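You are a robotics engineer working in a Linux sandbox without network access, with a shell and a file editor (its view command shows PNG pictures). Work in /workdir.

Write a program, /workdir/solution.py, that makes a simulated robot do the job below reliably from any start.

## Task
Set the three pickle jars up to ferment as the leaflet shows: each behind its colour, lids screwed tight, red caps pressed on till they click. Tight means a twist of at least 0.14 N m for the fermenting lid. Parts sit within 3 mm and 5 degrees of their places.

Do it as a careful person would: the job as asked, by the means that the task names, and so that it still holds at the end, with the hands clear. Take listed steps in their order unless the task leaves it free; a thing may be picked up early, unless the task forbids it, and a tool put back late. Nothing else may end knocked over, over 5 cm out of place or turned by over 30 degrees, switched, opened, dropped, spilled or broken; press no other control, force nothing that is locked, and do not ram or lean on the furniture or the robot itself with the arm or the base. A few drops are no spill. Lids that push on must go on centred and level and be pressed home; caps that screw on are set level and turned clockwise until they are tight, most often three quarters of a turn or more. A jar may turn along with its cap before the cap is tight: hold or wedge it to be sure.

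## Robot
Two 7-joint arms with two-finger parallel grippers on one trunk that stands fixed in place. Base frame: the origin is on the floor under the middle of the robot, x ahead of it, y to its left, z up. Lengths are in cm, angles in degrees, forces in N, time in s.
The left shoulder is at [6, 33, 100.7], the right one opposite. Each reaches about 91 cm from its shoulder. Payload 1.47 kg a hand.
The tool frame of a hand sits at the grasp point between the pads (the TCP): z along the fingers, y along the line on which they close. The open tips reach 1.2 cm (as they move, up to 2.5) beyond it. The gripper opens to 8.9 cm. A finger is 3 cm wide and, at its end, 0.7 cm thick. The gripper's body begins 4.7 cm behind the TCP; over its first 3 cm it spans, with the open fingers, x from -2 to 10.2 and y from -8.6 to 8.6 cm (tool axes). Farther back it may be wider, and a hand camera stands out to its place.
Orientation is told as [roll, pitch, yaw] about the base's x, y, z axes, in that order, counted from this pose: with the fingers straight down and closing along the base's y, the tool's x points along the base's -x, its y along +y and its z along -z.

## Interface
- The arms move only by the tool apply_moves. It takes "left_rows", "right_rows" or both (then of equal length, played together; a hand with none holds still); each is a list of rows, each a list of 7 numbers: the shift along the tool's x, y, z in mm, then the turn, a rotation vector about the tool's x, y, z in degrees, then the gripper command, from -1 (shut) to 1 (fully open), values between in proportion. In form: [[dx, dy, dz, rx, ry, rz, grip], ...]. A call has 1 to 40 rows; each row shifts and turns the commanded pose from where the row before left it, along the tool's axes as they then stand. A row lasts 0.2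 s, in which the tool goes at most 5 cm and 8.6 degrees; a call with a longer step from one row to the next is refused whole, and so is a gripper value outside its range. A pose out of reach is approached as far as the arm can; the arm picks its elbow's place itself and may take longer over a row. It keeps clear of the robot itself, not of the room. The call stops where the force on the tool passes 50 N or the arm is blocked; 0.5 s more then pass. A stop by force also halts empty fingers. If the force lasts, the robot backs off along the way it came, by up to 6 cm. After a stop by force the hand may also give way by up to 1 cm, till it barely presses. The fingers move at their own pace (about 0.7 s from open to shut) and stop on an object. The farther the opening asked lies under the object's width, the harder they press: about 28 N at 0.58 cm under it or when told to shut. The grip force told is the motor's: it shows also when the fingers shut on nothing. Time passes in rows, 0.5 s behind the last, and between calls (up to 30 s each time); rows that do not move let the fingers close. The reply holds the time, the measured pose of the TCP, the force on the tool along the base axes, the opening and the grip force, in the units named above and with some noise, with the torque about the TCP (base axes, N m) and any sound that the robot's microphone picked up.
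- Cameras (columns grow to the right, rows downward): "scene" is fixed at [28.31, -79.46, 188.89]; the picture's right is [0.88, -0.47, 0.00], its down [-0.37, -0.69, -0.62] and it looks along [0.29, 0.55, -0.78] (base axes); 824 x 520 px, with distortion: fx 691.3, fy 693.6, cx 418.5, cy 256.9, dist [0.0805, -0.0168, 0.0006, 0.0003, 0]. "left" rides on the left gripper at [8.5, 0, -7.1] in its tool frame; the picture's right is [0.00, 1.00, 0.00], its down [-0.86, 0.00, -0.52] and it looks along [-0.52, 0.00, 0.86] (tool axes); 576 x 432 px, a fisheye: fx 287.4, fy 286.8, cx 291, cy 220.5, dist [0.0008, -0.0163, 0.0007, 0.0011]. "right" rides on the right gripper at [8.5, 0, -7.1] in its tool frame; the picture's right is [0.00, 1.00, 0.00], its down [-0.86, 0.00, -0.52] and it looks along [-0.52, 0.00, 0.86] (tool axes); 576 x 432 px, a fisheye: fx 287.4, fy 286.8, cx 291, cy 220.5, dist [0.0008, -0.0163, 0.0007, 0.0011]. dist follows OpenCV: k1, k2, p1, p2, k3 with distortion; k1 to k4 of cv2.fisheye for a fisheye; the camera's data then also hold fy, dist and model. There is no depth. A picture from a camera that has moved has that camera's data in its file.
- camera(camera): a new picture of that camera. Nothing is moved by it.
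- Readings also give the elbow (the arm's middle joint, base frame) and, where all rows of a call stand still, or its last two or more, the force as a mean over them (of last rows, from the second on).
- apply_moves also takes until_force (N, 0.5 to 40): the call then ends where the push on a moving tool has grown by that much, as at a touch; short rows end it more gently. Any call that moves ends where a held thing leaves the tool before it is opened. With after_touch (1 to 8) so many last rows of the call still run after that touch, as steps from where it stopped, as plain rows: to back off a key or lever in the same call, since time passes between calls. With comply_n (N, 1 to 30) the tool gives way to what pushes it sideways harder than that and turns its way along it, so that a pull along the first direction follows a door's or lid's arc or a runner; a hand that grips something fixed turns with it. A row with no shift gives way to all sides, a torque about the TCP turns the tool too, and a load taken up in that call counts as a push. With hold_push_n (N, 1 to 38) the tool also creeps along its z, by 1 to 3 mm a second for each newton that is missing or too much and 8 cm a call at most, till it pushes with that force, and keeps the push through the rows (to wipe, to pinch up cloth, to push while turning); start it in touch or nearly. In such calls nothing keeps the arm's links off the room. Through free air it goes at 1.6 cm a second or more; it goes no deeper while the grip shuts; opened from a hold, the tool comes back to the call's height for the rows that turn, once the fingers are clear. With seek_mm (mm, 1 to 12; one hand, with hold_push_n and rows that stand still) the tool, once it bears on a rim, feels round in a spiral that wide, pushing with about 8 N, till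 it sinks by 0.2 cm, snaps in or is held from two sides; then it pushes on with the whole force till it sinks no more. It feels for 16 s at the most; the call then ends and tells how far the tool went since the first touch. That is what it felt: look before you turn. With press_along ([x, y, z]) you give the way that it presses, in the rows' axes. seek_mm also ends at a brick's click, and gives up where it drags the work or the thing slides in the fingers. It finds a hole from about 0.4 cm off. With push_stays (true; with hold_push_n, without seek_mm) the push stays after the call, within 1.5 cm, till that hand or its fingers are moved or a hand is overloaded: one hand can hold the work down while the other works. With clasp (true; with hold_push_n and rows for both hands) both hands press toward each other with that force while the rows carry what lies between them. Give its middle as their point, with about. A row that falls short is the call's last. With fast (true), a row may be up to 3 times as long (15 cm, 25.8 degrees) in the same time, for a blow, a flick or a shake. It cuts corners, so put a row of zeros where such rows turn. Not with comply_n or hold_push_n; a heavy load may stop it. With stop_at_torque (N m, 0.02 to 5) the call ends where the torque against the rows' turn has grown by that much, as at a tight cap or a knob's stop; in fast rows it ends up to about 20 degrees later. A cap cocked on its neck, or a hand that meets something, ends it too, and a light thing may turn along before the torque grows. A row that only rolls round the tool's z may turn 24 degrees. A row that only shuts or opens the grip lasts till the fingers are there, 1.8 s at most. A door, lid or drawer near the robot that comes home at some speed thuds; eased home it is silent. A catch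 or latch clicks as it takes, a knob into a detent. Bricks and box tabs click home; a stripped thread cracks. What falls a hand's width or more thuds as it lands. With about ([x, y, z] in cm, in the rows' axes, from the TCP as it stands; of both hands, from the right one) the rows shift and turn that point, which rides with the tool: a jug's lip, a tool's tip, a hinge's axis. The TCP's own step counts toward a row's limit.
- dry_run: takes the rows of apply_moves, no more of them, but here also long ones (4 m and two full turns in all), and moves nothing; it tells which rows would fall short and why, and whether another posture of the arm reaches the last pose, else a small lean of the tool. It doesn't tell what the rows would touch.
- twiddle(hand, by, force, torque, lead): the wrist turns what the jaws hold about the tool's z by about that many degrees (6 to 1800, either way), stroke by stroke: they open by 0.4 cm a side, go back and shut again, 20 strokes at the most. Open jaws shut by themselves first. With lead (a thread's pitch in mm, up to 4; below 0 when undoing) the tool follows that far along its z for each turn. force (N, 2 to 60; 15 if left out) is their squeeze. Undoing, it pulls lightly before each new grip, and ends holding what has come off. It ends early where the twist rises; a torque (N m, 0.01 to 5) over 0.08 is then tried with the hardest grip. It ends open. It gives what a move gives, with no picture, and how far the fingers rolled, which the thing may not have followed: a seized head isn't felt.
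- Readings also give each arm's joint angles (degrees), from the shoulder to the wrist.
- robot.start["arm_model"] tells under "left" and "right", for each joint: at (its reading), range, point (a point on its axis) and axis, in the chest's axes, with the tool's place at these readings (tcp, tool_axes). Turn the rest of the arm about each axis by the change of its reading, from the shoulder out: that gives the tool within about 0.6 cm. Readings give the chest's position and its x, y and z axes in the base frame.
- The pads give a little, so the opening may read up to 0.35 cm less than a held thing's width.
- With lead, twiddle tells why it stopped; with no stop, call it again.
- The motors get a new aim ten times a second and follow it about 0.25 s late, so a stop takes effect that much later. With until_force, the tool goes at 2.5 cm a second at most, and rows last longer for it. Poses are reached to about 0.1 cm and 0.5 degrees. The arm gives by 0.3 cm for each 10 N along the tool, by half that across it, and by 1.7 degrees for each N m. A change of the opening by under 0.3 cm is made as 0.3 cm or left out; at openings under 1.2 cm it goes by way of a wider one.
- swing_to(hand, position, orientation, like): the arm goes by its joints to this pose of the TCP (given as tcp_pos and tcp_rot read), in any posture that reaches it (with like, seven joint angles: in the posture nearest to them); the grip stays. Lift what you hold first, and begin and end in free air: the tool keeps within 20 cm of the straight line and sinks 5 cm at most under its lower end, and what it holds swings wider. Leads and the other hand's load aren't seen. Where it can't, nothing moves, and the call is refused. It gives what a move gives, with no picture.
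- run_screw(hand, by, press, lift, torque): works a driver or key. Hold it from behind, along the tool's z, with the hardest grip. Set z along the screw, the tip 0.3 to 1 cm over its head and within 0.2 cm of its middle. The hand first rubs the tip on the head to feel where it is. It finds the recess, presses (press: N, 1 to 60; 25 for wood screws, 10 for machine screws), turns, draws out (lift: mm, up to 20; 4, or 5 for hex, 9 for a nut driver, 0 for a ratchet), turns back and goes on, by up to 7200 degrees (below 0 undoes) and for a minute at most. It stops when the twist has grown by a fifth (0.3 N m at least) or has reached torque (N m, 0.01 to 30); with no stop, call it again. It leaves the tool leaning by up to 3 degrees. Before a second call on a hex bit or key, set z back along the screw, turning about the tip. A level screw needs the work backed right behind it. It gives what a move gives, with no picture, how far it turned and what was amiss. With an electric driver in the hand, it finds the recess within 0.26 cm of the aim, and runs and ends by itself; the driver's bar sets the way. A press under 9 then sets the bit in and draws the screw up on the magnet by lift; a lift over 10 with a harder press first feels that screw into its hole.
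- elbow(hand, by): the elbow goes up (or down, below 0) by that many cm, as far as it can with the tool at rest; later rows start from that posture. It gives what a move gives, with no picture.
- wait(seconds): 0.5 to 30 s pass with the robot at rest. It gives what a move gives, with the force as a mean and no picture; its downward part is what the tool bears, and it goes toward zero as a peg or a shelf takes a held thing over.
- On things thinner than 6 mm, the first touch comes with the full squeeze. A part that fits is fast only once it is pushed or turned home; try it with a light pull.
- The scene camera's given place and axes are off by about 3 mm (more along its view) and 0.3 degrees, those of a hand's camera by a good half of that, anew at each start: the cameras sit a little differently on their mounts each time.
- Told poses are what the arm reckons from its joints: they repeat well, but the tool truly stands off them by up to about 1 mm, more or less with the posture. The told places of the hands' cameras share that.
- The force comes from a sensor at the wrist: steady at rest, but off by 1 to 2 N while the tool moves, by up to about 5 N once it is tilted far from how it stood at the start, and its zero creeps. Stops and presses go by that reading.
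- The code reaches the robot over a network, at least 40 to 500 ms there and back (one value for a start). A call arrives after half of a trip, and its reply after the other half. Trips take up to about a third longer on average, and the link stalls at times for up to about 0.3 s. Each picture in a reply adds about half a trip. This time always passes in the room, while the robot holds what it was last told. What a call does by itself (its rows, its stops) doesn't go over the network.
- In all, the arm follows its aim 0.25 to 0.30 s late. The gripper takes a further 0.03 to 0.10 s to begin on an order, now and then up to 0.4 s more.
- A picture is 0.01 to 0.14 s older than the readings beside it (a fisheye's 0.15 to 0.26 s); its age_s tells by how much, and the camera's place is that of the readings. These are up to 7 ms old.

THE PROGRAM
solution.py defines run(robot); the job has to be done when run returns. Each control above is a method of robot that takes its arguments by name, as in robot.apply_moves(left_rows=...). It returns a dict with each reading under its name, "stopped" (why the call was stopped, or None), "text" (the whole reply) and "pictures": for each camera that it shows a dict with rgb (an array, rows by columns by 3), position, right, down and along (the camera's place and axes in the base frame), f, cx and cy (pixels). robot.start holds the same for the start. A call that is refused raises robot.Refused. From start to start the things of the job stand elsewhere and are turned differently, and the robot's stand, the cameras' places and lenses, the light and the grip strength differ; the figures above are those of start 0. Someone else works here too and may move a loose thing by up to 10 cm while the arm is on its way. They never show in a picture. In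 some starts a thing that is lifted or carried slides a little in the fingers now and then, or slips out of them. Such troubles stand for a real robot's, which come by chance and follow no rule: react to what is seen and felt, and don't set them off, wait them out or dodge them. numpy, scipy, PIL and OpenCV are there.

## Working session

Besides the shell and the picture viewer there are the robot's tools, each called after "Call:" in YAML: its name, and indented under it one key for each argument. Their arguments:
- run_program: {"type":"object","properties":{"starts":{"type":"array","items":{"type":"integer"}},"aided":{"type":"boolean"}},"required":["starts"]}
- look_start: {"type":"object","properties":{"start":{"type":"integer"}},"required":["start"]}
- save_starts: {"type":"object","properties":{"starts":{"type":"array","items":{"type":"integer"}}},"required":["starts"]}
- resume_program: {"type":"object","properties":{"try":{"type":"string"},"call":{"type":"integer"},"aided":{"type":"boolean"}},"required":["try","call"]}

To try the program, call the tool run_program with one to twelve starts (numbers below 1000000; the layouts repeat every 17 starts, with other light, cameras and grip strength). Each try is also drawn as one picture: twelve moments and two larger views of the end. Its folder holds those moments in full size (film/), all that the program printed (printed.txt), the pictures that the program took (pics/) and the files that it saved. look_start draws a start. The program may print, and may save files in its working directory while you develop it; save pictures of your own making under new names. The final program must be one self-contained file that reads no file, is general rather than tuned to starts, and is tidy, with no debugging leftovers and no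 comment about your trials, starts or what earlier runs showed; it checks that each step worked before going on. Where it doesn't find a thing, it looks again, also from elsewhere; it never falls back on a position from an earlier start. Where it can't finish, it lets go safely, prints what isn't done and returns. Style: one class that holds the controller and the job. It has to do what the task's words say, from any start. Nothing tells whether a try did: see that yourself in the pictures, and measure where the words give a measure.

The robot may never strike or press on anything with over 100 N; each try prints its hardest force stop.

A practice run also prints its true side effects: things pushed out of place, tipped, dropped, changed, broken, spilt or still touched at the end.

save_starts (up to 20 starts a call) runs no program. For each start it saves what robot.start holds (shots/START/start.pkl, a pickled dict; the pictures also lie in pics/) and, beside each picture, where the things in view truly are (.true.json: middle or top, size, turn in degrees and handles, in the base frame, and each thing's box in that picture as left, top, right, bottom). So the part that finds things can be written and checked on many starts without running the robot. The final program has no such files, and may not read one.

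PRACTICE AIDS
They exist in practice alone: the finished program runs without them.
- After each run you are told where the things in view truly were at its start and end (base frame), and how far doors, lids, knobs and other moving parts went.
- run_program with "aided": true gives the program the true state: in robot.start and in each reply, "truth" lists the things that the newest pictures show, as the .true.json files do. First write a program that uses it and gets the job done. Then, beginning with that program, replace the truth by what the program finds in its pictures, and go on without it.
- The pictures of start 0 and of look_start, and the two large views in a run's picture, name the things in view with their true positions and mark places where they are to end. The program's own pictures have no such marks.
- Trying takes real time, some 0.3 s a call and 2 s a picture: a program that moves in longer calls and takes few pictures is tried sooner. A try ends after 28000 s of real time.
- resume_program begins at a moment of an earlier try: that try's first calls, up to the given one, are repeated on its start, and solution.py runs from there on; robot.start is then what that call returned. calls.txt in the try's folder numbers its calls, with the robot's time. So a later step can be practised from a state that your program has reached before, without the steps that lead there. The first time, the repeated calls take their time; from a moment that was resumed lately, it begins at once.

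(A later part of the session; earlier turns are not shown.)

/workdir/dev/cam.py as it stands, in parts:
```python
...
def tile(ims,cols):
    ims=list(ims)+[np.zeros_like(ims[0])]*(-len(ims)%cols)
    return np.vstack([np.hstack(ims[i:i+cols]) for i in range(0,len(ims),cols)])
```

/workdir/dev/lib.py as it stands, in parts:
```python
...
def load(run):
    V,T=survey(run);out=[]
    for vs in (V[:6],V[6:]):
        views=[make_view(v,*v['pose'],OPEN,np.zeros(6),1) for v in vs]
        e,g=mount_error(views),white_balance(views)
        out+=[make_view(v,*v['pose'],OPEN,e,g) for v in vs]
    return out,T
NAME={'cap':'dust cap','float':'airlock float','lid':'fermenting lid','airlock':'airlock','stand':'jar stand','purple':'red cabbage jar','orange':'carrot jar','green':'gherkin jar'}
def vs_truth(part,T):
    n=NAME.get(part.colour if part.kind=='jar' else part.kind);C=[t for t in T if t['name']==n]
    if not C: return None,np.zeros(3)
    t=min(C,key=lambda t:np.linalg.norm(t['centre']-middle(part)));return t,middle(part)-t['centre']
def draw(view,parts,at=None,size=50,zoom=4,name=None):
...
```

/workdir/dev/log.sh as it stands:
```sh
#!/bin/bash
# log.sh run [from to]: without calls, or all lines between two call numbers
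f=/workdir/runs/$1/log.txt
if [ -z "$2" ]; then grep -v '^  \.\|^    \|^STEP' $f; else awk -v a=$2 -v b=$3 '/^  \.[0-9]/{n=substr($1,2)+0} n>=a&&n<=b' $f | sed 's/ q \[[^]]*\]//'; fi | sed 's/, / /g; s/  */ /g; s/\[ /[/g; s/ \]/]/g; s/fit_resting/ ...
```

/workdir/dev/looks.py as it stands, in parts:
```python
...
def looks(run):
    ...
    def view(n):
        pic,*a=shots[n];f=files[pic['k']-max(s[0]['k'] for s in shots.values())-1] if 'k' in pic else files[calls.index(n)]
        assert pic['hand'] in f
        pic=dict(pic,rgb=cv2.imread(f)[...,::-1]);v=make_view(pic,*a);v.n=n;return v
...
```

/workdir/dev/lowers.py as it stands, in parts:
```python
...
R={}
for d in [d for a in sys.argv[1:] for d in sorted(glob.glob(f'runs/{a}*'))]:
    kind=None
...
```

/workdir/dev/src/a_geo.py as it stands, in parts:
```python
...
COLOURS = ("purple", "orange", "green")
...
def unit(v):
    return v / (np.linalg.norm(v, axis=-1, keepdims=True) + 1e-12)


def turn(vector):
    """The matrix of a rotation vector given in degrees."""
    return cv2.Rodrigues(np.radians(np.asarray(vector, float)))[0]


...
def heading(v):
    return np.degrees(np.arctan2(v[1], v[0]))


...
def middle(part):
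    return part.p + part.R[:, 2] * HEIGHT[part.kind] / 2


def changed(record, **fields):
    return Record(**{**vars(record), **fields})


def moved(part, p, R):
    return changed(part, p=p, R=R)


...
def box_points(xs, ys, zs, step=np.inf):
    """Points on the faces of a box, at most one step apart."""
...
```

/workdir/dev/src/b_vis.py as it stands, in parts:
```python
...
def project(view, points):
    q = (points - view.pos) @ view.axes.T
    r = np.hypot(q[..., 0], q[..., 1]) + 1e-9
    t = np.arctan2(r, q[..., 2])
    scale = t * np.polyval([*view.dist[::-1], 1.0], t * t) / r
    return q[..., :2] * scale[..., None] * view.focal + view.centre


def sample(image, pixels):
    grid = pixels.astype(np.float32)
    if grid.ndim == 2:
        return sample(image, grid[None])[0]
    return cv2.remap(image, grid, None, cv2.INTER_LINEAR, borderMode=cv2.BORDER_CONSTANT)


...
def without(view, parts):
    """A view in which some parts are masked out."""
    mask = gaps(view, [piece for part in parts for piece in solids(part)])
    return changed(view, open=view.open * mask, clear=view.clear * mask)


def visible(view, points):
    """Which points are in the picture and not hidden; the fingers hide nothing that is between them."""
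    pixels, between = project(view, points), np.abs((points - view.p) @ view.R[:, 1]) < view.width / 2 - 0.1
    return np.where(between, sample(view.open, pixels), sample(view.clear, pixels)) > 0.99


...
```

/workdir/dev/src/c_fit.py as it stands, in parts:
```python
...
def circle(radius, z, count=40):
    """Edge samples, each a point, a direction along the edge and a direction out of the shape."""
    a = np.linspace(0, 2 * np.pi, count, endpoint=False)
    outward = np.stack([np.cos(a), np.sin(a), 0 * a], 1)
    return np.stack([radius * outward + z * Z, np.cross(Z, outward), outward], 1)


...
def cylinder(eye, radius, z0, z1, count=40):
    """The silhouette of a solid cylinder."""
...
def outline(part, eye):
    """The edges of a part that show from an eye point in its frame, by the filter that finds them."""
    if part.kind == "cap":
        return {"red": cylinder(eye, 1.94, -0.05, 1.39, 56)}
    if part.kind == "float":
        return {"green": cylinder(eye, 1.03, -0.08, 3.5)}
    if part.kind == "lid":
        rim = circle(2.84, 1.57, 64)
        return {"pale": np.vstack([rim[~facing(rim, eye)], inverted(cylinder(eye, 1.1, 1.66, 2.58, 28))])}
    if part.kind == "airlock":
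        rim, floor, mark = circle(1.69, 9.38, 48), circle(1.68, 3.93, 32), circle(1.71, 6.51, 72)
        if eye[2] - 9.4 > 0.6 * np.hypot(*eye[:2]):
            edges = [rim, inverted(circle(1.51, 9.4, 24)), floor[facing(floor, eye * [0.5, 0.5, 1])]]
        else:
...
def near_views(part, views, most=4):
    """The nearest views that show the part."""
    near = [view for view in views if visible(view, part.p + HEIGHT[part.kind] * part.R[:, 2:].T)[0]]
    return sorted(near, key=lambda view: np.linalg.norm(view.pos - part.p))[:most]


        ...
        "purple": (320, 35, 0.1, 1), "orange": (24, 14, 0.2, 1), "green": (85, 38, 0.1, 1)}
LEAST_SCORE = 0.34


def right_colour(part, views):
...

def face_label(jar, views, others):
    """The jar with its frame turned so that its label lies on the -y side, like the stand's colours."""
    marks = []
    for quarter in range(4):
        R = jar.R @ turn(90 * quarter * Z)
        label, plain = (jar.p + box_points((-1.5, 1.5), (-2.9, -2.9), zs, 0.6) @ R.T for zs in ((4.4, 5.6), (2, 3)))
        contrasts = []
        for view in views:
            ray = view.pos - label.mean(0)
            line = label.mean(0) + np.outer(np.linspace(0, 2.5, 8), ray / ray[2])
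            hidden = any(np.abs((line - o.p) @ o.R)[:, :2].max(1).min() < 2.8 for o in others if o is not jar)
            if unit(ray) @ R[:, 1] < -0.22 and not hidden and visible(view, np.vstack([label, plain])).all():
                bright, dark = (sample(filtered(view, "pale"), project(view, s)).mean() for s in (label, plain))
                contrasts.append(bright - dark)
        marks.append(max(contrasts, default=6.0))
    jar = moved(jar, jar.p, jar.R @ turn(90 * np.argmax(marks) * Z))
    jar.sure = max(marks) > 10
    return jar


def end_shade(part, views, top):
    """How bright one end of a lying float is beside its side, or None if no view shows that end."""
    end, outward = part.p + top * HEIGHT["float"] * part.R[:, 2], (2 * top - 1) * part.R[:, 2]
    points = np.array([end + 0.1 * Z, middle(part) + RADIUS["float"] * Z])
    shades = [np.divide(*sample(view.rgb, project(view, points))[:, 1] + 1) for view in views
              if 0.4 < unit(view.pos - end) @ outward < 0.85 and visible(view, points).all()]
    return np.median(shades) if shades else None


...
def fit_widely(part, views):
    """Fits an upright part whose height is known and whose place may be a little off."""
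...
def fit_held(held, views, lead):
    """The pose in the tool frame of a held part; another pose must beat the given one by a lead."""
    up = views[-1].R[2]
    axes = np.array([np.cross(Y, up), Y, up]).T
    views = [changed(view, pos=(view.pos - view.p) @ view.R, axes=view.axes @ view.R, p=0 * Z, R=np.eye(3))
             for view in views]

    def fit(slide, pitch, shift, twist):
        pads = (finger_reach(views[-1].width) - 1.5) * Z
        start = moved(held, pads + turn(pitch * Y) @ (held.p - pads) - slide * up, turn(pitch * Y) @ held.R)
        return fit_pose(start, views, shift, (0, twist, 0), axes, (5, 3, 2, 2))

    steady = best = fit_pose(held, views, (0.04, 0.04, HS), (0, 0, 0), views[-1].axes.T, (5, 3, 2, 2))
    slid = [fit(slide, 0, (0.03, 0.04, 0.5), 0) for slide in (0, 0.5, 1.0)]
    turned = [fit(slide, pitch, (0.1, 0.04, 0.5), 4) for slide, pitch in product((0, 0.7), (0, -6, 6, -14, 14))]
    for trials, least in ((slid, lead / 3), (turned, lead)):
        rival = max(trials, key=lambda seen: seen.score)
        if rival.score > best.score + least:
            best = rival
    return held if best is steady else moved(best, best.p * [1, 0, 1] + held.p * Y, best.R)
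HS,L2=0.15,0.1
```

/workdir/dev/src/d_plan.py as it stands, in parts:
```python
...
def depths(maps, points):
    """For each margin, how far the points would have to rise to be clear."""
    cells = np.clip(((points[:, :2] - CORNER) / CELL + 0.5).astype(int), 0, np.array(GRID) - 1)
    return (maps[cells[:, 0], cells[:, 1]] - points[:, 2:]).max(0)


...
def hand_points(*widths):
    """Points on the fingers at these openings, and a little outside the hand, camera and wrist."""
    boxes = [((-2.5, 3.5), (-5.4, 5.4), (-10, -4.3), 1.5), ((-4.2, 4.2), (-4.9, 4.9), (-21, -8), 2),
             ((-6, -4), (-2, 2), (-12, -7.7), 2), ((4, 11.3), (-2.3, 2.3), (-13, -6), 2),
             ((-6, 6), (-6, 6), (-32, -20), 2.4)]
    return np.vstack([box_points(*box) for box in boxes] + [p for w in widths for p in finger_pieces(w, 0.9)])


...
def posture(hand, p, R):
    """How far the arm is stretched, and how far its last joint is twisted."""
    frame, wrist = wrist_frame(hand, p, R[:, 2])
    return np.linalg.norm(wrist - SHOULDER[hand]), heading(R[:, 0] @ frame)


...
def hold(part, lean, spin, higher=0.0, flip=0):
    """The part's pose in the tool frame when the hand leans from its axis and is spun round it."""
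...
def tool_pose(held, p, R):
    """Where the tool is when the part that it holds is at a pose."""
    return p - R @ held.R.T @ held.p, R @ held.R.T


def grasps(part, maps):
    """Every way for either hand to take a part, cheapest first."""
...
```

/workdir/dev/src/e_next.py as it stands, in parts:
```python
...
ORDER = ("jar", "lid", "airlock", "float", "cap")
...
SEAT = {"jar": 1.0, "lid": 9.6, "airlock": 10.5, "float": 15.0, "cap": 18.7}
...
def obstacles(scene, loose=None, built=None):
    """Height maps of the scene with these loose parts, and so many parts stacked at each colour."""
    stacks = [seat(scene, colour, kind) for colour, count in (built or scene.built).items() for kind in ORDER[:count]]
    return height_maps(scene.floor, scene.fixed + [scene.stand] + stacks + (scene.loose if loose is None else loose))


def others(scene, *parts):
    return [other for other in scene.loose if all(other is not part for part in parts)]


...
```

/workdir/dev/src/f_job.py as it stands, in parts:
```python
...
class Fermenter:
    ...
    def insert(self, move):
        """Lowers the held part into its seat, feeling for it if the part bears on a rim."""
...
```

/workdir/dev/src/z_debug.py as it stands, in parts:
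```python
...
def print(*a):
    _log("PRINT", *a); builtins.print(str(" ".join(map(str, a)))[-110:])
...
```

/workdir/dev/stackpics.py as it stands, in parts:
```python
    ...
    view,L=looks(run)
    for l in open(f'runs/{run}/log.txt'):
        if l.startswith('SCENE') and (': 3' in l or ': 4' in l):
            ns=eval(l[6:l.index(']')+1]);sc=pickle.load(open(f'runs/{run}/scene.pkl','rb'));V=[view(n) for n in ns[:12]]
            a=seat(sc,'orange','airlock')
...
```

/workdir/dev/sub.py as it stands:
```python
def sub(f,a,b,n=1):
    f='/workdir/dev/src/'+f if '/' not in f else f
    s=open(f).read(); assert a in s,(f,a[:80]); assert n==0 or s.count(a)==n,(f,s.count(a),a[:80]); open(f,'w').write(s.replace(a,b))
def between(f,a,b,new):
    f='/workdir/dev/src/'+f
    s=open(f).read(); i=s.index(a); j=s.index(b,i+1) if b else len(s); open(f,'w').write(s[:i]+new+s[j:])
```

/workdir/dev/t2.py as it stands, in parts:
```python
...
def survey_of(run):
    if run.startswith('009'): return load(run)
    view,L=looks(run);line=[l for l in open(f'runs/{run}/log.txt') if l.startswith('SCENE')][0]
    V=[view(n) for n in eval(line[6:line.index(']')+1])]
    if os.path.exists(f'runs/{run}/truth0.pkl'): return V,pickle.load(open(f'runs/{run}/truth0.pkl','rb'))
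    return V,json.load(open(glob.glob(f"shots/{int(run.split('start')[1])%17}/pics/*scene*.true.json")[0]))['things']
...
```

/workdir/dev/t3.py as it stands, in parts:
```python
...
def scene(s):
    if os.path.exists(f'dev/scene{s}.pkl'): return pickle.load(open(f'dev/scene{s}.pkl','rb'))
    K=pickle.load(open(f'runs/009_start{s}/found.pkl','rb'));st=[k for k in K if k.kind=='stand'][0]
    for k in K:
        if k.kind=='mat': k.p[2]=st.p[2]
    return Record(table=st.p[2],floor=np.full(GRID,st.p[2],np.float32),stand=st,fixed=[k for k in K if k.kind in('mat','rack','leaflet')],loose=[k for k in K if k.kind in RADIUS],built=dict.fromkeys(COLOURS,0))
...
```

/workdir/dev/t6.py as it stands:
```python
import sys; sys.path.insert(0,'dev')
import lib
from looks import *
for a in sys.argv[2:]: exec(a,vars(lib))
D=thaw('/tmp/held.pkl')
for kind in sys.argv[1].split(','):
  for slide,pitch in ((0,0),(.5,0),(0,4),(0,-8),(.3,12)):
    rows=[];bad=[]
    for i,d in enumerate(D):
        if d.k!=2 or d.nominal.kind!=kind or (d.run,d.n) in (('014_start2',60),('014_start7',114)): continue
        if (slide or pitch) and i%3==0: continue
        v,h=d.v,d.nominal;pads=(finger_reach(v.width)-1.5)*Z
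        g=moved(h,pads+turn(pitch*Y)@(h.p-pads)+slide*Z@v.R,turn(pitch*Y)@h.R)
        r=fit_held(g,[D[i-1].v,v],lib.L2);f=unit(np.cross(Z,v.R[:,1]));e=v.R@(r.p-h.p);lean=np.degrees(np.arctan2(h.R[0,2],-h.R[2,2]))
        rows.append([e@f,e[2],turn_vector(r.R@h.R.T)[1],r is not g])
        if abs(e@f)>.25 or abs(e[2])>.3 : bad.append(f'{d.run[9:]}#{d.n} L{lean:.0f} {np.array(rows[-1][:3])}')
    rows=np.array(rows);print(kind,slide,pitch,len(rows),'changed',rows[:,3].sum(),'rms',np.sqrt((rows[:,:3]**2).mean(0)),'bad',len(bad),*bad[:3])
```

View /workdir/dev/a.png

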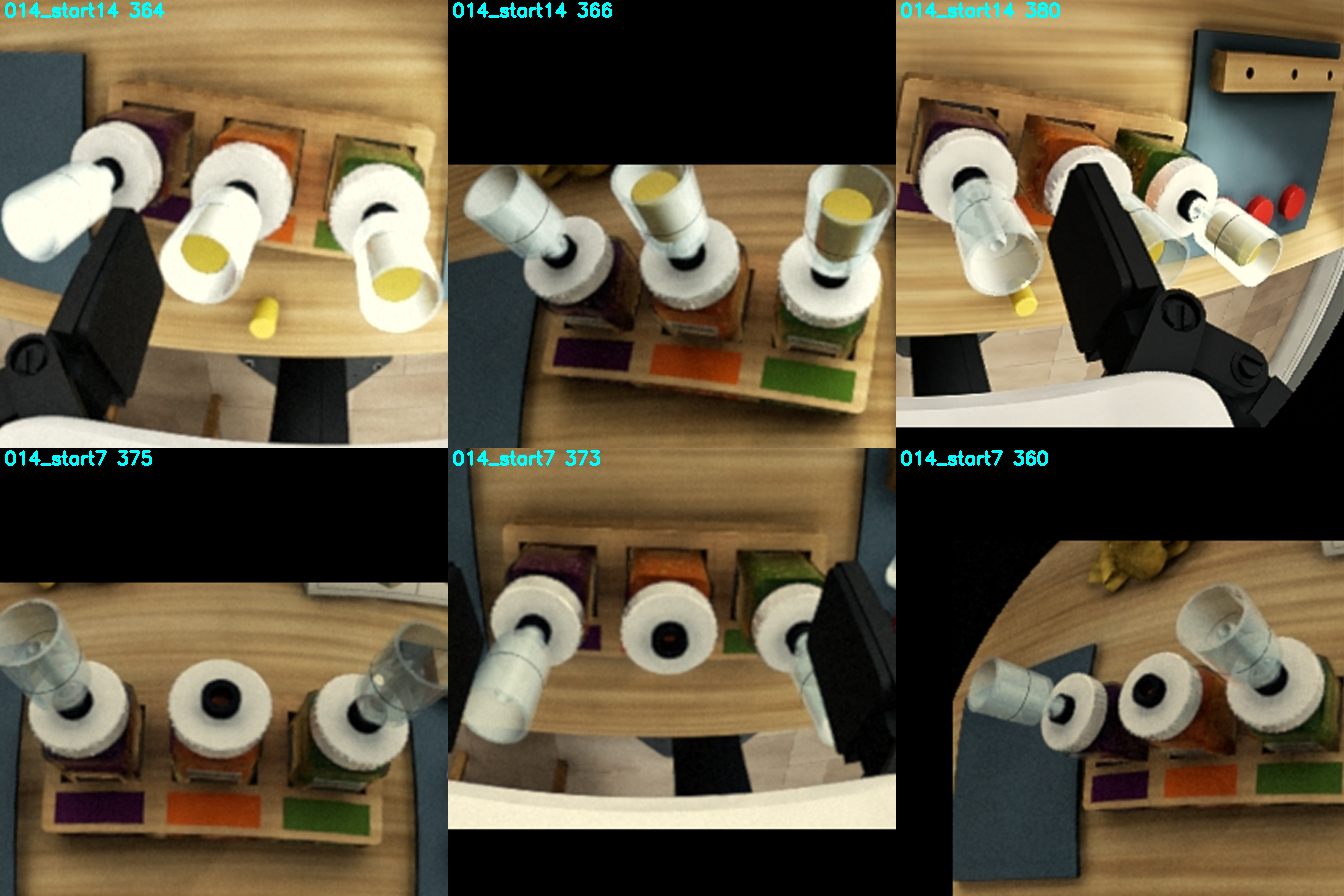

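```bash
cd /workdir && export OMP_NUM_THREADS=1 OPENBLAS_NUM_THREADS=1; python3 - <<'E'
import sys; sys.path.insert(0,'dev')
from sub import *
sub('c_fit.py','''(0.04, 0.04, HS)''','''(0.04, 0.04, 0.15)''')
sub('c_fit.py','''HS,L2=0.15,0.1\n''','')
sub('c_fit.py','''        return {"green": cylinder(eye, 1.03, -0.08, 3.5)}''','''        return {"green": circle(1.05, 3.55) if hasattr(part, "stacked") else cylinder(eye, 1.03, -0.08, 3.5)}''')
E
sed -i 's/lib.L2/0.1/' dev/t6.py
cat > dev/t7.py <<'E'
# scores of stack tops, present and absent, in after-release views, vantage views and re-surveys
import sys; sys.path.insert(0,'dev')
import lib
from looks import *
res={}
for d in [d for a in sys.argv[1:] for d in sorted(glob.glob(f'runs/{a}*'))]:
    run=os.path.basename(d);view,L=looks(run);held={l[2][-1]:l[1] for l in L if l[0]=='held'}
    for tag,part,ns,start,T in L:
        if tag!='rest' or not hasattr(part,'stacked') or len(ns)>1: continue
        t,e=vs_truth(start,T)
        if t is None or np.linalg.norm(e)>.8: continue
        v=view(ns[0]);k=ORDER.index(part.kind);w='held' if v.n in held else 'free'
        if v.n in held: v=without(v,[held[v.n]])
        r=fit_widely(start,[v]);res.setdefault((part.kind,w,'there'),[]).append((r.score,run[9:],v.n,np.linalg.norm(vs_truth(r,T)[1][:2])))
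        if k<4 and w=='free':
            nx=changed(start,kind=ORDER[k+1],colour=None,p=start.p+(SEAT[ORDER[k+1]]-SEAT[part.kind])*Z)
            res.setdefault((nx.kind,w,'absent'),[]).append((fit_widely(nx,[v]).score,run[9:],v.n,0))
for k in sorted(res):
    r=sorted(res[k],reverse=k[2]=='absent');print(k,len(r),'median %.2f'%np.median([x[0] for x in r]),*[f'{s:.2f}({a}#{n})' for s,a,n,e in r[:4]],'err rms %.2f'%np.sqrt(np.mean([x[3]**2 for x in r])),*[f'{e:.2f}({a}#{n})' for s,a,n,e in sorted(r,key=lambda x:-x[3])[:3] if e])
E
python3 dev/t7.py 014
```

```text
('airlock', 'free', 'absent') 72 median 0.08 0.17(3#158) 0.16(7#251) 0.15(1#108) 0.15(6#97) err rms 0.00
('airlock', 'free', 'there') 34 median 0.46 0.23(5#331) 0.24(14#289) 0.31(14#265) 0.31(3#295) err rms 0.11 0.31(5#331) 0.18(7#343) 0.17(15#278)
('airlock', 'held', 'there') 60 median 0.40 0.28(14#465) 0.29(15#443) 0.29(14#323) 0.29(14#476) err rms 0.10 0.21(15#462) 0.19(5#487) 0.16(15#532)
('cap', 'free', 'absent') 31 median 0.02 0.14(8#396) 0.12(7#514) 0.10(15#435) 0.10(15#469) err rms 0.00
('cap', 'free', 'there') 54 median 0.81 0.63(3#472) 0.72(6#466) 0.72(3#472) 0.72(6#463) err rms 0.11 0.23(15#549) 0.21(2#487) 0.19(7#605)
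('float', 'free', 'absent') 34 median 0.00 0.23(11#294) 0.17(6#271) 0.11(5#309) 0.07(8#267) err rms 0.00
('float', 'free', 'there') 31 median 0.70 0.44(14#497) 0.52(7#493) 0.58(14#330) 0.58(3#382) err rms 0.12 0.19(15#469) 0.19(3#362) 0.17(2#413)
('jar', 'free', 'there') 36 median 0.66 0.50(2#65) 0.53(0#73) 0.55(3#70) 0.56(14#65) err rms 0.09 0.25(5#62) 0.15(1#69) 0.14(6#46)
('jar', 'held', 'there') 36 median 0.64 0.51(7#180) 0.53(9#144) 0.55(8#99) 0.55(3#99) err rms 0.08 0.18(5#152) 0.16(1#147) 0.12(11#89)
('lid', 'free', 'absent') 36 median 0.09 0.15(15#82) 0.14(11#61) 0.14(14#84) 0.13(8#47) err rms 0.00
('lid', 'free', 'there') 72 median 0.84 0.70(7#137) 0.72(6#146) 0.72(9#99) 0.75(15#211) err rms 0.09 0.19(5#166) 0.18(1#158) 0.17(5#244)
('lid', 'held', 'there') 41 median 0.85 0.00(7#391) 0.40(15#366) 0.61(7#325) 0.62(2#333) err rms 0.15 0.64(7#391) 0.22(1#386) 0.20(5#318)
```

```bash
cd /workdir && export OMP_NUM_THREADS=1 OPENBLAS_NUM_THREADS=1; python3 dev/looks.py 65 3 4 014_start5 331 014_start14 289 265 014_start3 295 014_start14 465 014_start15 443 462 014_start5 487
```

```text
(no output)
```

View /workdir/dev/a.png

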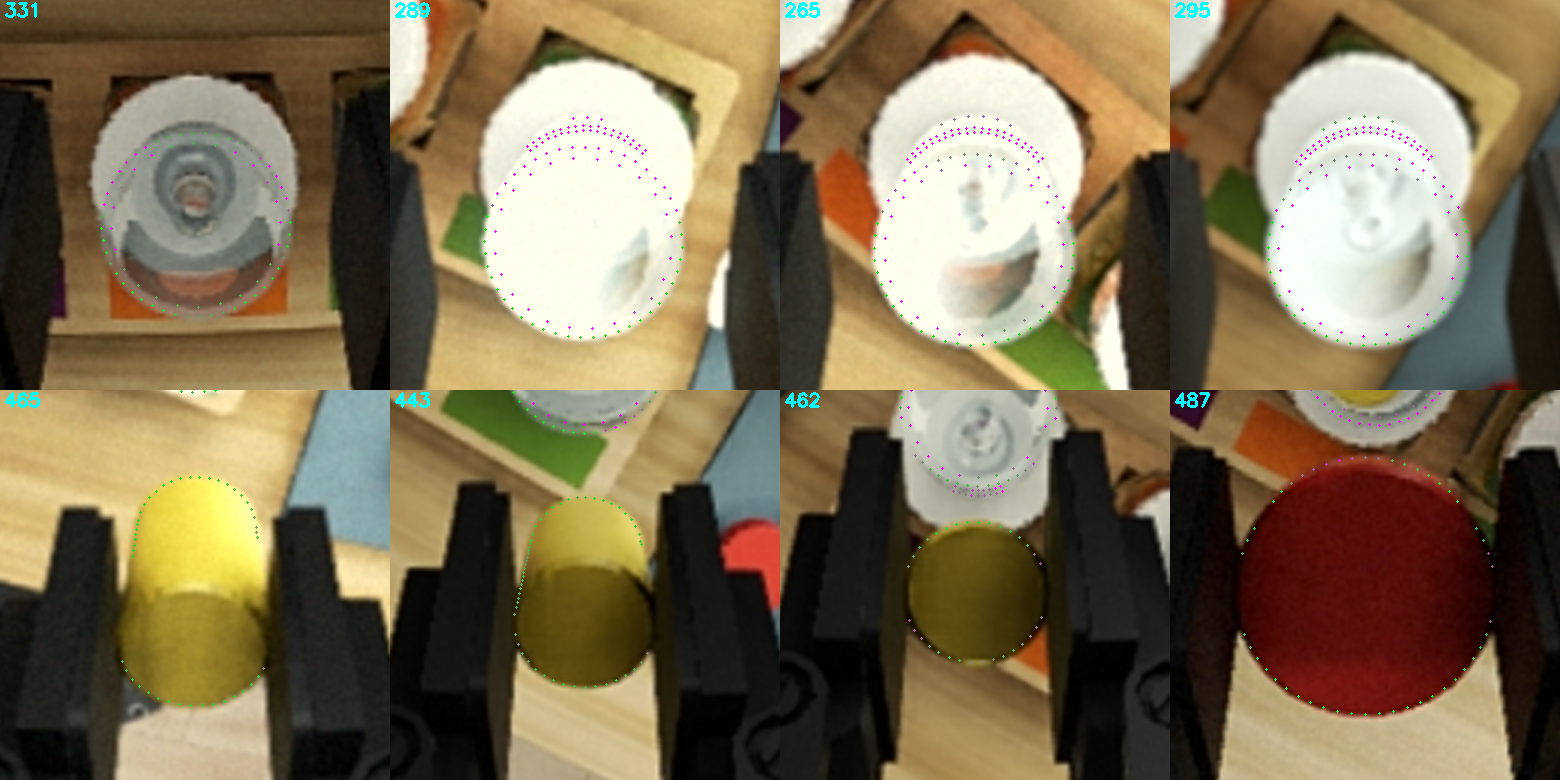

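```bash
cd /workdir && export OMP_NUM_THREADS=1 OPENBLAS_NUM_THREADS=1; grep -m1 -A20 SCENE runs/014_start7/log.txt | grep -i "jar\|SCENE"; W=150 dev/log.sh 014_start7 0 125 | grep -v '^ \.' | grep -A12 "PICK purplejar"; cat > dev/t8.py <<'E'
import sys; sys.path.insert(0,'dev')
from looks import *
run=sys.argv[1];view,L=looks(run);sc=pickle.load(open(f'runs/{run}/scene.pkl','rb'))
l=[l for l in open(f'runs/{run}/log.txt') if l.startswith('SCENE')][int(sys.argv[3])];V=[view(n) for n in eval(l[6:l.index(']')+1])]
jar=[p for p in sc.loose if p.colour==sys.argv[2]][0];ims=[]
for v in near_views(jar,V,10):
    im=draw(v,[],at=middle(jar),size=60,zoom=2.5);cv2.putText(im,f'{v.n}',(4,16),0,.6,(255,255,0),2);ims.append(im)
cv2.imwrite('dev/a.png',tile(ims,5))
E
python3 dev/t8.py 014_start7 purple 0
```

```text
SCENE [4, 6, 8, 10, 12, 14, 18, 20, 22, 24, 26, 28] {'purple': 0, 'orange': 0, 'green': 0} 
    purplejar [72.   33.72 80.06] 0.65  False 
    orangejar [73.79 50.69 79.92] 0.66  True 
    greenjar [73.78 41.45 79.97] 0.51  True 
PICK purplejar [72.03 33.71 80.07] left lean 0 cost 1.8
 fr #72 purplejar [71.93 33.66 80.06] sc .71 ERR [.03 -.14 .06] dyaw 90.0 moved [-.1 -.05 -.01]
 fr #74 purplejar [71.93 33.67 80.05] sc .72 ERR [.03 -.13 .05] dyaw 90.1 moved [. .01 -.01]
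LINE_UP purple
 fh #77 purplejar [68.41 18.26 84.99] sc .60 ERR [.01 -.14 .09] dyaw 90.0 slid [-.01 -. .01] .0
 fw #77 stand [66.89 12.64 75.72] sc .86 ERR [-.01 -.06 .02] dyaw .2 moved [-.1 -. -.05]
 fh #79 purplejar [68.4 20.72 83.45] sc .62 tilt .1 ERR [-. -.08 .05] dyaw 90.1 slid [.02 .02 .03] .0
 fw #79 stand [66.88 12.64 75.7] sc .87 ERR [-.02 -.06 -.] dyaw .2 moved [-.01 -. -.03]
 lower .33 foot [68.37 20.84 75.03]
 fw #86 purplejar [68.41 20.85 80.] sc .73 ERR [.01 -.05 -.] dyaw 90.0 moved [.06 .06 .]
STEP after call 86
PICK orangejar [73.8 50.68 79.95] left lean 16 cost 2.9
 fr #90 orangejar [73.78 50.76 79.95] sc .73 ERR [-.02 -.04 -.05] dyaw -1.2 moved [-.02 .09 .01]
```

View /workdir/dev/a.png

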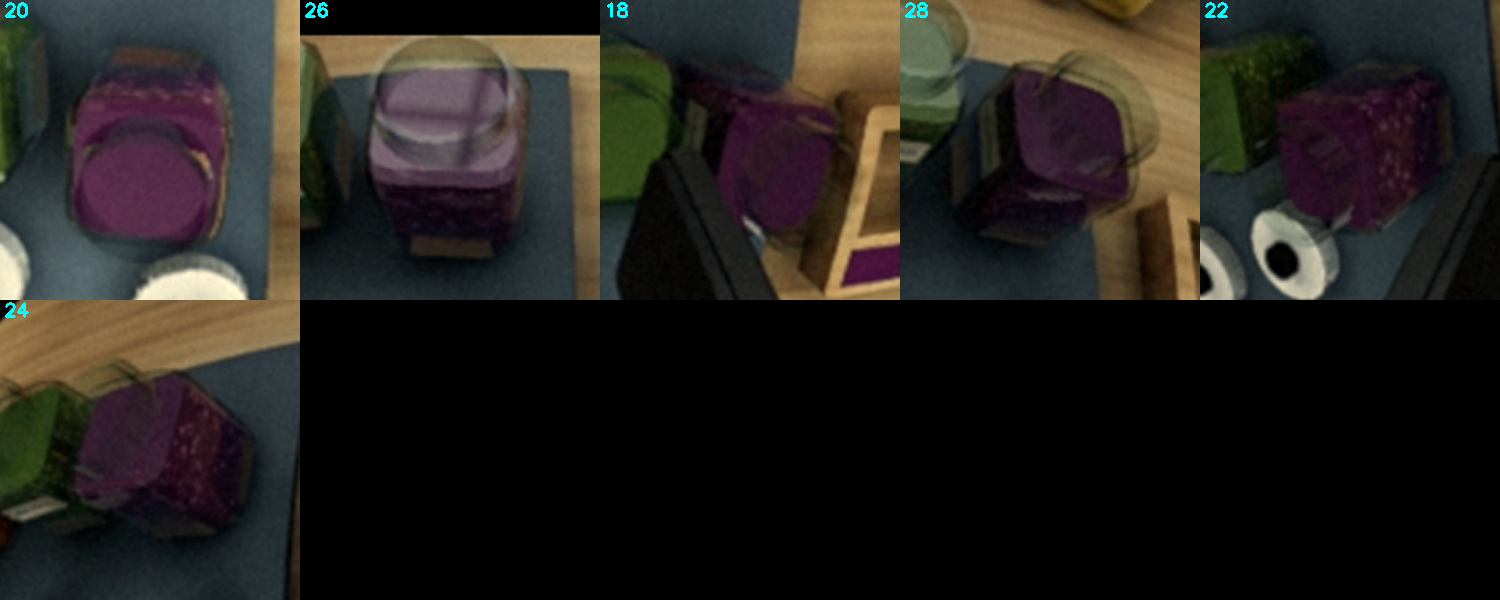

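```bash
cd /workdir && export OMP_NUM_THREADS=1 OPENBLAS_NUM_THREADS=1; cat dev/t2.py; cat > dev/cache_label.py <<'E'
import sys; sys.path.insert(0,'dev')
from looks import *
D=[]
for d in [d for a in sys.argv[1:] for d in sorted(glob.glob(f'runs/{a}*'))]:
    run=os.path.basename(d)
    if os.path.exists(d+'/truth0.pkl'):
        view,L=looks(run);T=pickle.load(open(d+'/truth0.pkl','rb'))
        l=[l for l in open(d+'/log.txt') if l.startswith('SCENE')][0];V=[view(n) for n in eval(l[6:l.index(']')+1])]
    else: V,T=load(run)
    jars=[]
    for c in COLOURS:
        t=[t for t in T if t['name']==NAME[c]][0];jars.append(Record(kind='jar',colour=c,p=np.array(t['centre'])-5*Z,R=turn(t['yaw']*Z)))
    for jar in jars:
        for q in range(4):
            R=jar.R@turn(90*q*Z);xs,zs=np.meshgrid(np.linspace(-2.6,2.6,27),np.linspace(7.4,1,33));P=jar.p+np.dstack([xs,0*xs-2.9,zs])@R.T
            for v in V:
                c=jar.p+R@[0,-2.9,5];ray=v.pos-c
                line=c+np.outer(np.linspace(0,2.5,8),ray/ray[2])
                hidden=any(np.abs((line-o.p)@o.R)[:,:2].max(1).min()<2.8 for o in jars if o is not jar)
                if unit(ray)@R[:,1]<-.22 and not hidden and visible(v,P[9:28,6:21].reshape(-1,3)).all():
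                    D.append(Record(run=run,c=jar.colour,q=q,cos=-unit(ray)@R[:,1],d=np.linalg.norm(ray),im=sample(v.rgb,project(v,P))))
pickle.dump(D,open('/tmp/label.pkl','wb'));print(len(D))
E
python3 dev/cache_label.py 009 013 014; python3 - <<'E'
import sys; sys.path.insert(0,'dev')
from lib import *
D=pickle.load(open('/tmp/label.pkl','rb'))
f=lambda d:cv2.resize(np.uint8(np.clip(255*(d.im[...,::-1]/255)**.6,0,255)),None,fx=2,fy=2)
P=sorted([d for d in D if d.q==0],key=lambda d:d.im[9:15,6:21].mean());N=sorted([d for d in D if d.q],key=lambda d:-(d.im[9:15,6:21].min(2).mean()+3)/(d.im[22:27,6:21].min(2).mean()+3))
cv2.imwrite('dev/a.png',tile([f(d) for d in P[:50]+P[-25:]+N[:75]],25));print(len(P),len(N))
E
```

```text
# whole read_scene on surveys: misses, errors, margins
import sys,json; sys.path.insert(0,'dev')
import lib
from looks import *
from multiprocessing import Pool
cv2.setNumThreads(1)
def survey_of(run):
    if run.startswith('009'): return load(run)
    view,L=looks(run);line=[l for l in open(f'runs/{run}/log.txt') if l.startswith('SCENE')][0]
    V=[view(n) for n in eval(line[6:line.index(']')+1])]
    if os.path.exists(f'runs/{run}/truth0.pkl'): return V,pickle.load(open(f'runs/{run}/truth0.pkl','rb'))
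    return V,json.load(open(glob.glob(f"shots/{int(run.split('start')[1])%17}/pics/*scene*.true.json")[0]))['things']
def one(run):
    V,T=survey_of(run);sc=read_scene(V,dict.fromkeys(COLOURS,0));o=f'{run} n{len(sc.loose)}+{len(sc.fixed)}'
    old=lib.LEAST_SCORE;lib.LEAST_SCORE=0.05
    for k in ORDER:
        P=[p for p in sc.loose if p.kind==k];o+=f' {k[0]} {min([p.score for p in P],default=0):.2f}'
        if k!='jar':
            rest=[without(v,[p for p in sc.loose if p.kind!=k]) for v in V] if k=='airlock' else V
            f=search(k,None,3,rest,[74,75],[sc.stand]+sc.fixed+sc.loose);o+=f'/{f[0].score if f else 0:.2f}'
    lib.LEAST_SCORE=old
    for p in sc.loose+[sc.stand]:
        e=vs_truth(p,T)[1]
        if np.linalg.norm(e)>0.3: o+=f' ERR {p.kind}{middle(p)}{e}'
    return o
if __name__=='__main__':
    runs=[os.path.basename(r) for a in sys.argv[1:] for r in sorted(glob.glob('runs/'+a+'*'))]
    for o in Pool(2).imap(one,runs): print(o)
725
244 481
```

View /workdir/dev/a.png

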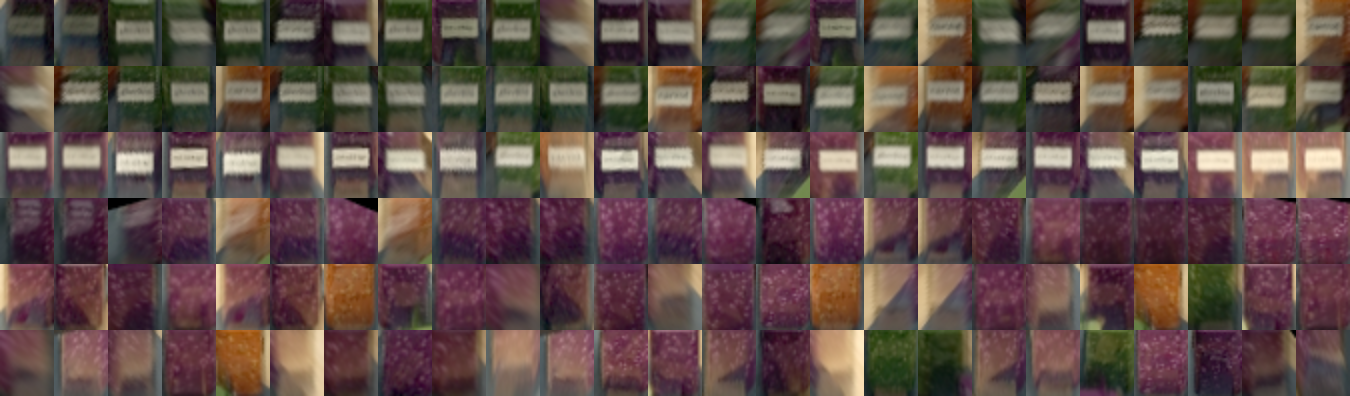

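```bash
cd /workdir && export OMP_NUM_THREADS=1 OPENBLAS_NUM_THREADS=1; python3 - <<'E'
import sys; sys.path.insert(0,'dev')
from lib import *
D=pickle.load(open('/tmp/label.pkl','rb'))
print(np.mean([d.im[:,6:21].min(2).mean(1)/d.im[:,6:21].min(2).mean(1).max() for d in D if d.q==0],0))
def m(d,mode):
    g=d.im[:,7:20].min(2).mean(1)+4;l,a,b=g[10:18].mean(),g[3:6].mean(),g[22:25].mean()
    return l/(max(a,b) if mode==0 else np.sqrt(a*b) if mode==1 else a)
for mode in (0,1,2):
    P=np.sort([m(d,mode) for d in D if d.q==0]);N=np.sort([m(d,mode) for d in D if d.q])
    print(P[:12],N[-8:])
    J={}
    for d in D: J.setdefault((d.run,d.c,d.q),[]).append(m(d,mode))
    print('  per side',np.sort([max(v) for k,v in J.items() if k[2]==0])[:8],np.sort([max(v) for k,v in J.items() if k[2]])[-4:],[k[:2] for k in J if (*k[:2],0) not in J])
E
```

```text
[0.2  0.15 0.14 0.15 0.15 0.16 0.17 0.24 0.41 0.63 0.78 0.83 0.81 0.79 0.84 0.91 0.91 0.78 0.54 0.33 0.21 0.16 0.15 0.16 0.16 0.17 0.18 0.19 0.2  0.21 0.22 0.23 0.23]
[1.39 1.68 1.8  1.81 2.04 2.1  2.24 2.37 2.38 2.38 2.39 2.42] [1.24 1.26 1.27 1.28 1.29 1.29 1.53 1.59]
  per side [1.39 1.68 1.8  2.04 2.45 2.47 3.28 3.3 ] [1.28 1.29 1.29 1.59] []
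[2.04 2.14 2.17 2.31 2.32 2.32 2.42 2.52 2.53 2.55 2.57 2.57] [1.56 1.57 1.59 1.61 1.63 1.65 1.72 1.76]
  per side [2.14 2.17 2.32 2.52 2.55 2.57 3.29 3.37] [1.63 1.65 1.72 1.76] []
[1.81 2.24 2.39 2.47 2.54 2.56 2.58 2.58 2.62 2.63 2.65 2.7 ] [2.02 2.05 2.15 2.29 2.5  2.62 3.16 3.19]
  per side [2.54 2.58 2.63 2.65 3.28 3.3  3.32 3.35] [2.5  2.62 3.16 3.19] []
```

```bash
cd /workdir && export OMP_NUM_THREADS=1 OPENBLAS_NUM_THREADS=1; python3 - <<'E'
import sys; sys.path.insert(0,'dev')
from sub import *
between('c_fit.py','def face_label','def end_shade','''def label_contrast(jar, views, jars):
    """How much paler the label's band is than the rest of a jar's -y side, in the best view of it."""
    bands = [jar.p + box_points((-1.2, 1.2), (-2.9, -2.9), zs, 0.25) @ jar.R.T
             for zs in ((4.0, 5.4), (6.4, 6.8), (2.6, 3.0))]
    contrasts = []
    for view in views:
        ray = view.pos - bands[0].mean(0)
        line = bands[0].mean(0) + np.outer(np.linspace(0, 2.5, 8), ray / ray[2])
        hidden = any(np.abs((line - other.p) @ other.R)[:, :2].max(1).min() < 2.8 for other in jars)
        if unit(ray) @ jar.R[:, 1] < -0.22 and not hidden and visible(view, np.vstack(bands)).all():
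            label, above, below = (sample(view.rgb, project(view, band)).min(1).mean() + 4 for band in bands)
            contrasts.append(label / np.sqrt(above * below))
    return max(contrasts, default=LABEL_CONTRAST)


def face_label(jar, views, jars):
    """The jar with its frame turned so that its label lies on the -y side, like the stand's colours."""
    turns = [moved(jar, jar.p, jar.R @ turn(angle * Z)) for angle in (0, 90, 180, 270)]
    contrasts = [label_contrast(turned, views, jars) for turned in turns]
    return changed(turns[np.argmax(contrasts)], sure=max(contrasts) > 1.2 * LABEL_CONTRAST)


''')
sub('c_fit.py','LEAST_SCORE = 0.34\n','LEAST_SCORE = 0.34\nLABEL_CONTRAST = 1.9\n')
E
ls runs/014_start1/*.pkl runs/014_start1/film; grep -A12 SCENE runs/014_start1/log.txt | tail -14;  grep -m1 -A22 SCENE runs/014_start1/log.txt | grep airlock; cat dev/t3.py; grep -h "not where" -B1 runs/01[34]*/log.txt | grep fit_ | cut -c1-120
```

```text
runs/014_start1/looks.pkl
runs/014_start1/scene.pkl
runs/014_start1/scene314.pkl
runs/014_start1/scene355.pkl
runs/014_start1/scene428.pkl
runs/014_start1/scene468.pkl
runs/014_start1/scene498.pkl
runs/014_start1/state105.pkl
runs/014_start1/state139.pkl
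runs/014_start1/state155.pkl
runs/014_start1/state199.pkl
runs/014_start1/state216.pkl
runs/014_start1/state257.pkl
runs/014_start1/state278.pkl
runs/014_start1/state29.pkl
runs/014_start1/state355.pkl
runs/014_start1/state371.pkl
runs/014_start1/state398.pkl
runs/014_start1/state468.pkl
runs/014_start1/state48.pkl
runs/014_start1/state498.pkl
runs/014_start1/state69.pkl
runs/014_start1/state89.pkl
runs/014_start1/truth0.pkl

runs/014_start1/film:
00_0s.png
01_42s.png
02_96s.png
03_123s.png
04_184s.png
05_256s.png
06_358s.png
07_496s.png
08_699s.png
09_819s.png
10_958s.png
11_1101s.png
--
SCENE [472, 475, 477, 479, 481, 483, 487, 489, 492, 494, 496, 498] {'purple': 3, 'orange': 3, 'green': 2} 
    stand [69.4  17.81 75.66] 0.45   
    leaflet [93.13 -8.26 74.51] 0.79   
    mat [66.75 45.65 74.46] 0.84   
    mat [ 70.09 -11.59  74.46] 0.60   
    rack [ 78.61 -12.12  76.02] 0.83   
    cap [64.44 -9.05 75.82] 0.80   
    cap [64.49 -1.42 75.85] 0.80   
    cap [ 64.09 -23.68  75.79] 0.79   
    float [56.02 12.13 75.87] 0.78   
    float [ 53.3  -17.21  75.87] 0.77   
    float [ 73.03 -27.1   75.16] 0.64 L True 
    airlock [ 87.37 -18.24  75.69] 0.48 L 
    airlock [57.31 -8.73 78.7 ] 0.60   
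    airlock [ 86.68 -21.22  75.69] 0.49 L  
    airlock [ 70.68 -13.92  76.71] 0.42 L 
import sys,time; sys.path.insert(0,'dev')
import lib; from lib import *
from multiprocessing import Pool
cv2.setNumThreads(1)
def simulate(sc):
    o='';t0=time.time()
    for n in range(30):
        r=min(sc.built.values())
        if r==5: break
        m=next_move(sc,ORDER[r])
        if not m: o+=f' STUCK {ORDER[r]} {[np.round(middle(p)[:2]) for p in sc.loose if p.kind==ORDER[r]]}';break
        p=m.grasp.part;sc.loose=others(sc,p);g=m.grasp
        if m.colour: sc.built[m.colour]+=1;o+=f" {p.kind[0].upper()}{m.colour[0]}:{g.hand[0]}{g.lean}:{m.cost:.0f}"
        else:
            q=moved(p,m.p,m.R);q.settled=True;sc.loose.append(q);o+=f" <{p.kind}{np.round(middle(p)[:2])}{'SL'[int(is_lying(p))]}>{np.round(middle(q)[:2])}{'SL'[int(is_lying(q))]} {g.hand[0]}{g.lean}:{g.cost:.0f}/{m.cost:.0f}>"
    return o+' %.0fs'%(time.time()-t0)
def scene(s):
    if os.path.exists(f'dev/scene{s}.pkl'): return pickle.load(open(f'dev/scene{s}.pkl','rb'))
    K=pickle.load(open(f'runs/009_start{s}/found.pkl','rb'));st=[k for k in K if k.kind=='stand'][0]
    for k in K:
        if k.kind=='mat': k.p[2]=st.p[2]
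    return Record(table=st.p[2],floor=np.full(GRID,st.p[2],np.float32),stand=st,fixed=[k for k in K if k.kind in('mat','rack','leaflet')],loose=[k for k in K if k.kind in RADIUS],built=dict.fromkeys(COLOURS,0))
def one(s): return f'{s}'+simulate(scene(s))
if __name__=='__main__':
    for o in Pool(2).imap(one,sys.argv[1:] or range(12)): print(o)
 fit_resting #49 orangejar [74.7  39.15 80.11] sc 0.36 tilt 0.0 ERR [-0.    0.05  0.11] ttilt 0 dyaw 0.2 moved [-0.01 -0
 fit_resting #86 orangejar [74.68 39.16 80.13] sc 0.35 tilt 0.0 ERR [-0.02  0.06  0.13] ttilt 0 dyaw -0.0 moved [-0.01  
 fit_resting #54 orangejar [78.81 43.63 80.06] sc 0.37 tilt 0.0 ERR [-0.09 -0.07  0.06] ttilt 0 dyaw -0.4 moved [ 0.   -
 fit_resting #90 orangejar [78.8  43.63 80.09] sc 0.32 tilt 0.0 ERR [-0.1  -0.07  0.09] ttilt 0 dyaw -0.6 moved [-0.01 -
 fit_resting #281 airlock [ 68.73 -14.7   76.58] sc 0.07 tilt 90.5 ERR [-1.77  5.3  -0.12] ttilt 91 tyaw -112.0 moved [-
 fit_resting #87 orangejar [73.37 34.7  79.98] sc 0.35 tilt 0.0 ERR [-0.03 -0.   -0.02] ttilt 0 dyaw 0.3 moved [-0.02  0
 fit_resting #477 cap [ 60.99 -23.58  75.7 ] sc 0.00 tilt 0.0 ERR [-1.31  7.12 -0.  ] ttilt 0 tyaw -13.0 moved [0. 0. 0.
 fit_resting #284 airlock [ 86.56 -21.02  75.69] sc 0.02 tilt 90.5 ERR [-0.54 -2.82 -0.01] ttilt 90 tyaw -147.0 moved [-
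 fit_resting #354 float [52.5  -6.89 75.9 ] sc 0.01 tilt 0.0 ERR [-3.1  -8.49  0.1 ] ttilt 0 tyaw 80.0 moved [-0.14  0.1
 fit_resting #347 airlock [69.77 -4.81 76.62] sc 0.10 tilt 90.2 ERR [ 3.57  6.79 -0.08] ttilt 91 tyaw 153.0 moved [ 0.02
```

```bash
cd /workdir && export OMP_NUM_THREADS=1 OPENBLAS_NUM_THREADS=1; python3 - <<'E'
import sys; sys.path.insert(0,'dev')
from lib import *
sc=pickle.load(open('runs/014_start1/scene498.pkl','rb'))
a=[p for p in sc.loose if p.kind=='airlock'][0];print(a.p,a.R[:,2],heading(a.R[:,2]),[(f.kind,f.p,heading(f.R[:,0])) for f in sc.fixed])
maps=obstacles(sc,others(sc,a));G=grasps(a,maps)
for g in G: print(g.hand,g.lean,g.cost,g.held.R[:,2])
for lean in (62,72,82,92,102,114,126,136):
  for spin in (0,-16,16,-30,30):
    o=''
    for flip in (0,180):
        p,R=tool_pose(hold(a,lean,spin,0,flip),a.p,a.R);o+=f"   {np.round(posture('right',p,R),1)} {posture('right',p+5*Z,R)[0]:.1f} d{depths(maps,p+hand_points(3.4,4.3)@R.T)[0]:.1f}"
    if lean in (72,92,114): print(lean,spin,o)
E
```

```text
[ 84.81 -14.3   75.69] [ 0.55 -0.84  0.  ] -56.97246639072436 [('leaflet', array([93.13, -8.26, 74.51]), np.float64(-87.82429805913135)), ('mat', array([66.75, 45.65, 73.96]), np.float64(89.34509655435677)), ('mat', array([ 70.09, -11.59,  73.96]), np.float64(86.54738399074984)), ('rack', array([ 78.61, -12.12,  75.02]), np.float64(-93.45252028943246))]
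72 0    [79.9 70.5] 80.1 d4.0   [  79.9 -109.5] 80.1 d-0.3
72 -16    [86.6 73.8] 86.8 d5.5   [  86.6 -106.2] 86.8 d2.9
72 16    [73.8 66.2] 73.9 d-0.5   [  73.8 -113.8] 73.9 d-0.5
72 -30    [92.7 75.7] 93.0 d9.7   [  92.7 -104.3] 93.0 d8.0
72 30    [69.1 61.5] 68.9 d-0.4   [  69.1 -118.5] 68.9 d-0.4
92 0    [75.7 65.4] 75.9 d-0.3   [  75.7 -114.6] 75.9 d-0.3
92 -16    [82.7 62.2] 83.0 d1.5   [  82.7 -117.8] 83.0 d0.6
92 16    [69.3 66.1] 69.4 d-0.5   [  69.3 -113.9] 69.4 d-0.5
92 -30    [89.3 55.9] 89.5 d5.4   [  89.3 -124.1] 89.5 d4.1
92 30    [64.5 65.1] 64.3 d-0.4   [  64.5 -114.9] 64.3 d-0.4
114 0    [72.7 63.1] 72.7 d-0.3   [  72.7 -116.9] 72.7 d-0.3
114 -16    [79.3 54.4] 79.4 d-0.5   [  79.3 -125.6] 79.4 d-0.5
114 16    [66.8 69.3] 66.7 d-0.5   [  66.8 -110.7] 66.7 d-0.5
114 -30    [85.6 43.5] 85.6 d2.6   [  85.6 -136.5] 85.6 d2.6
114 30    [62.4 73.4] 62.0 d-0.4   [  62.4 -106.6] 62.0 d-0.4
```

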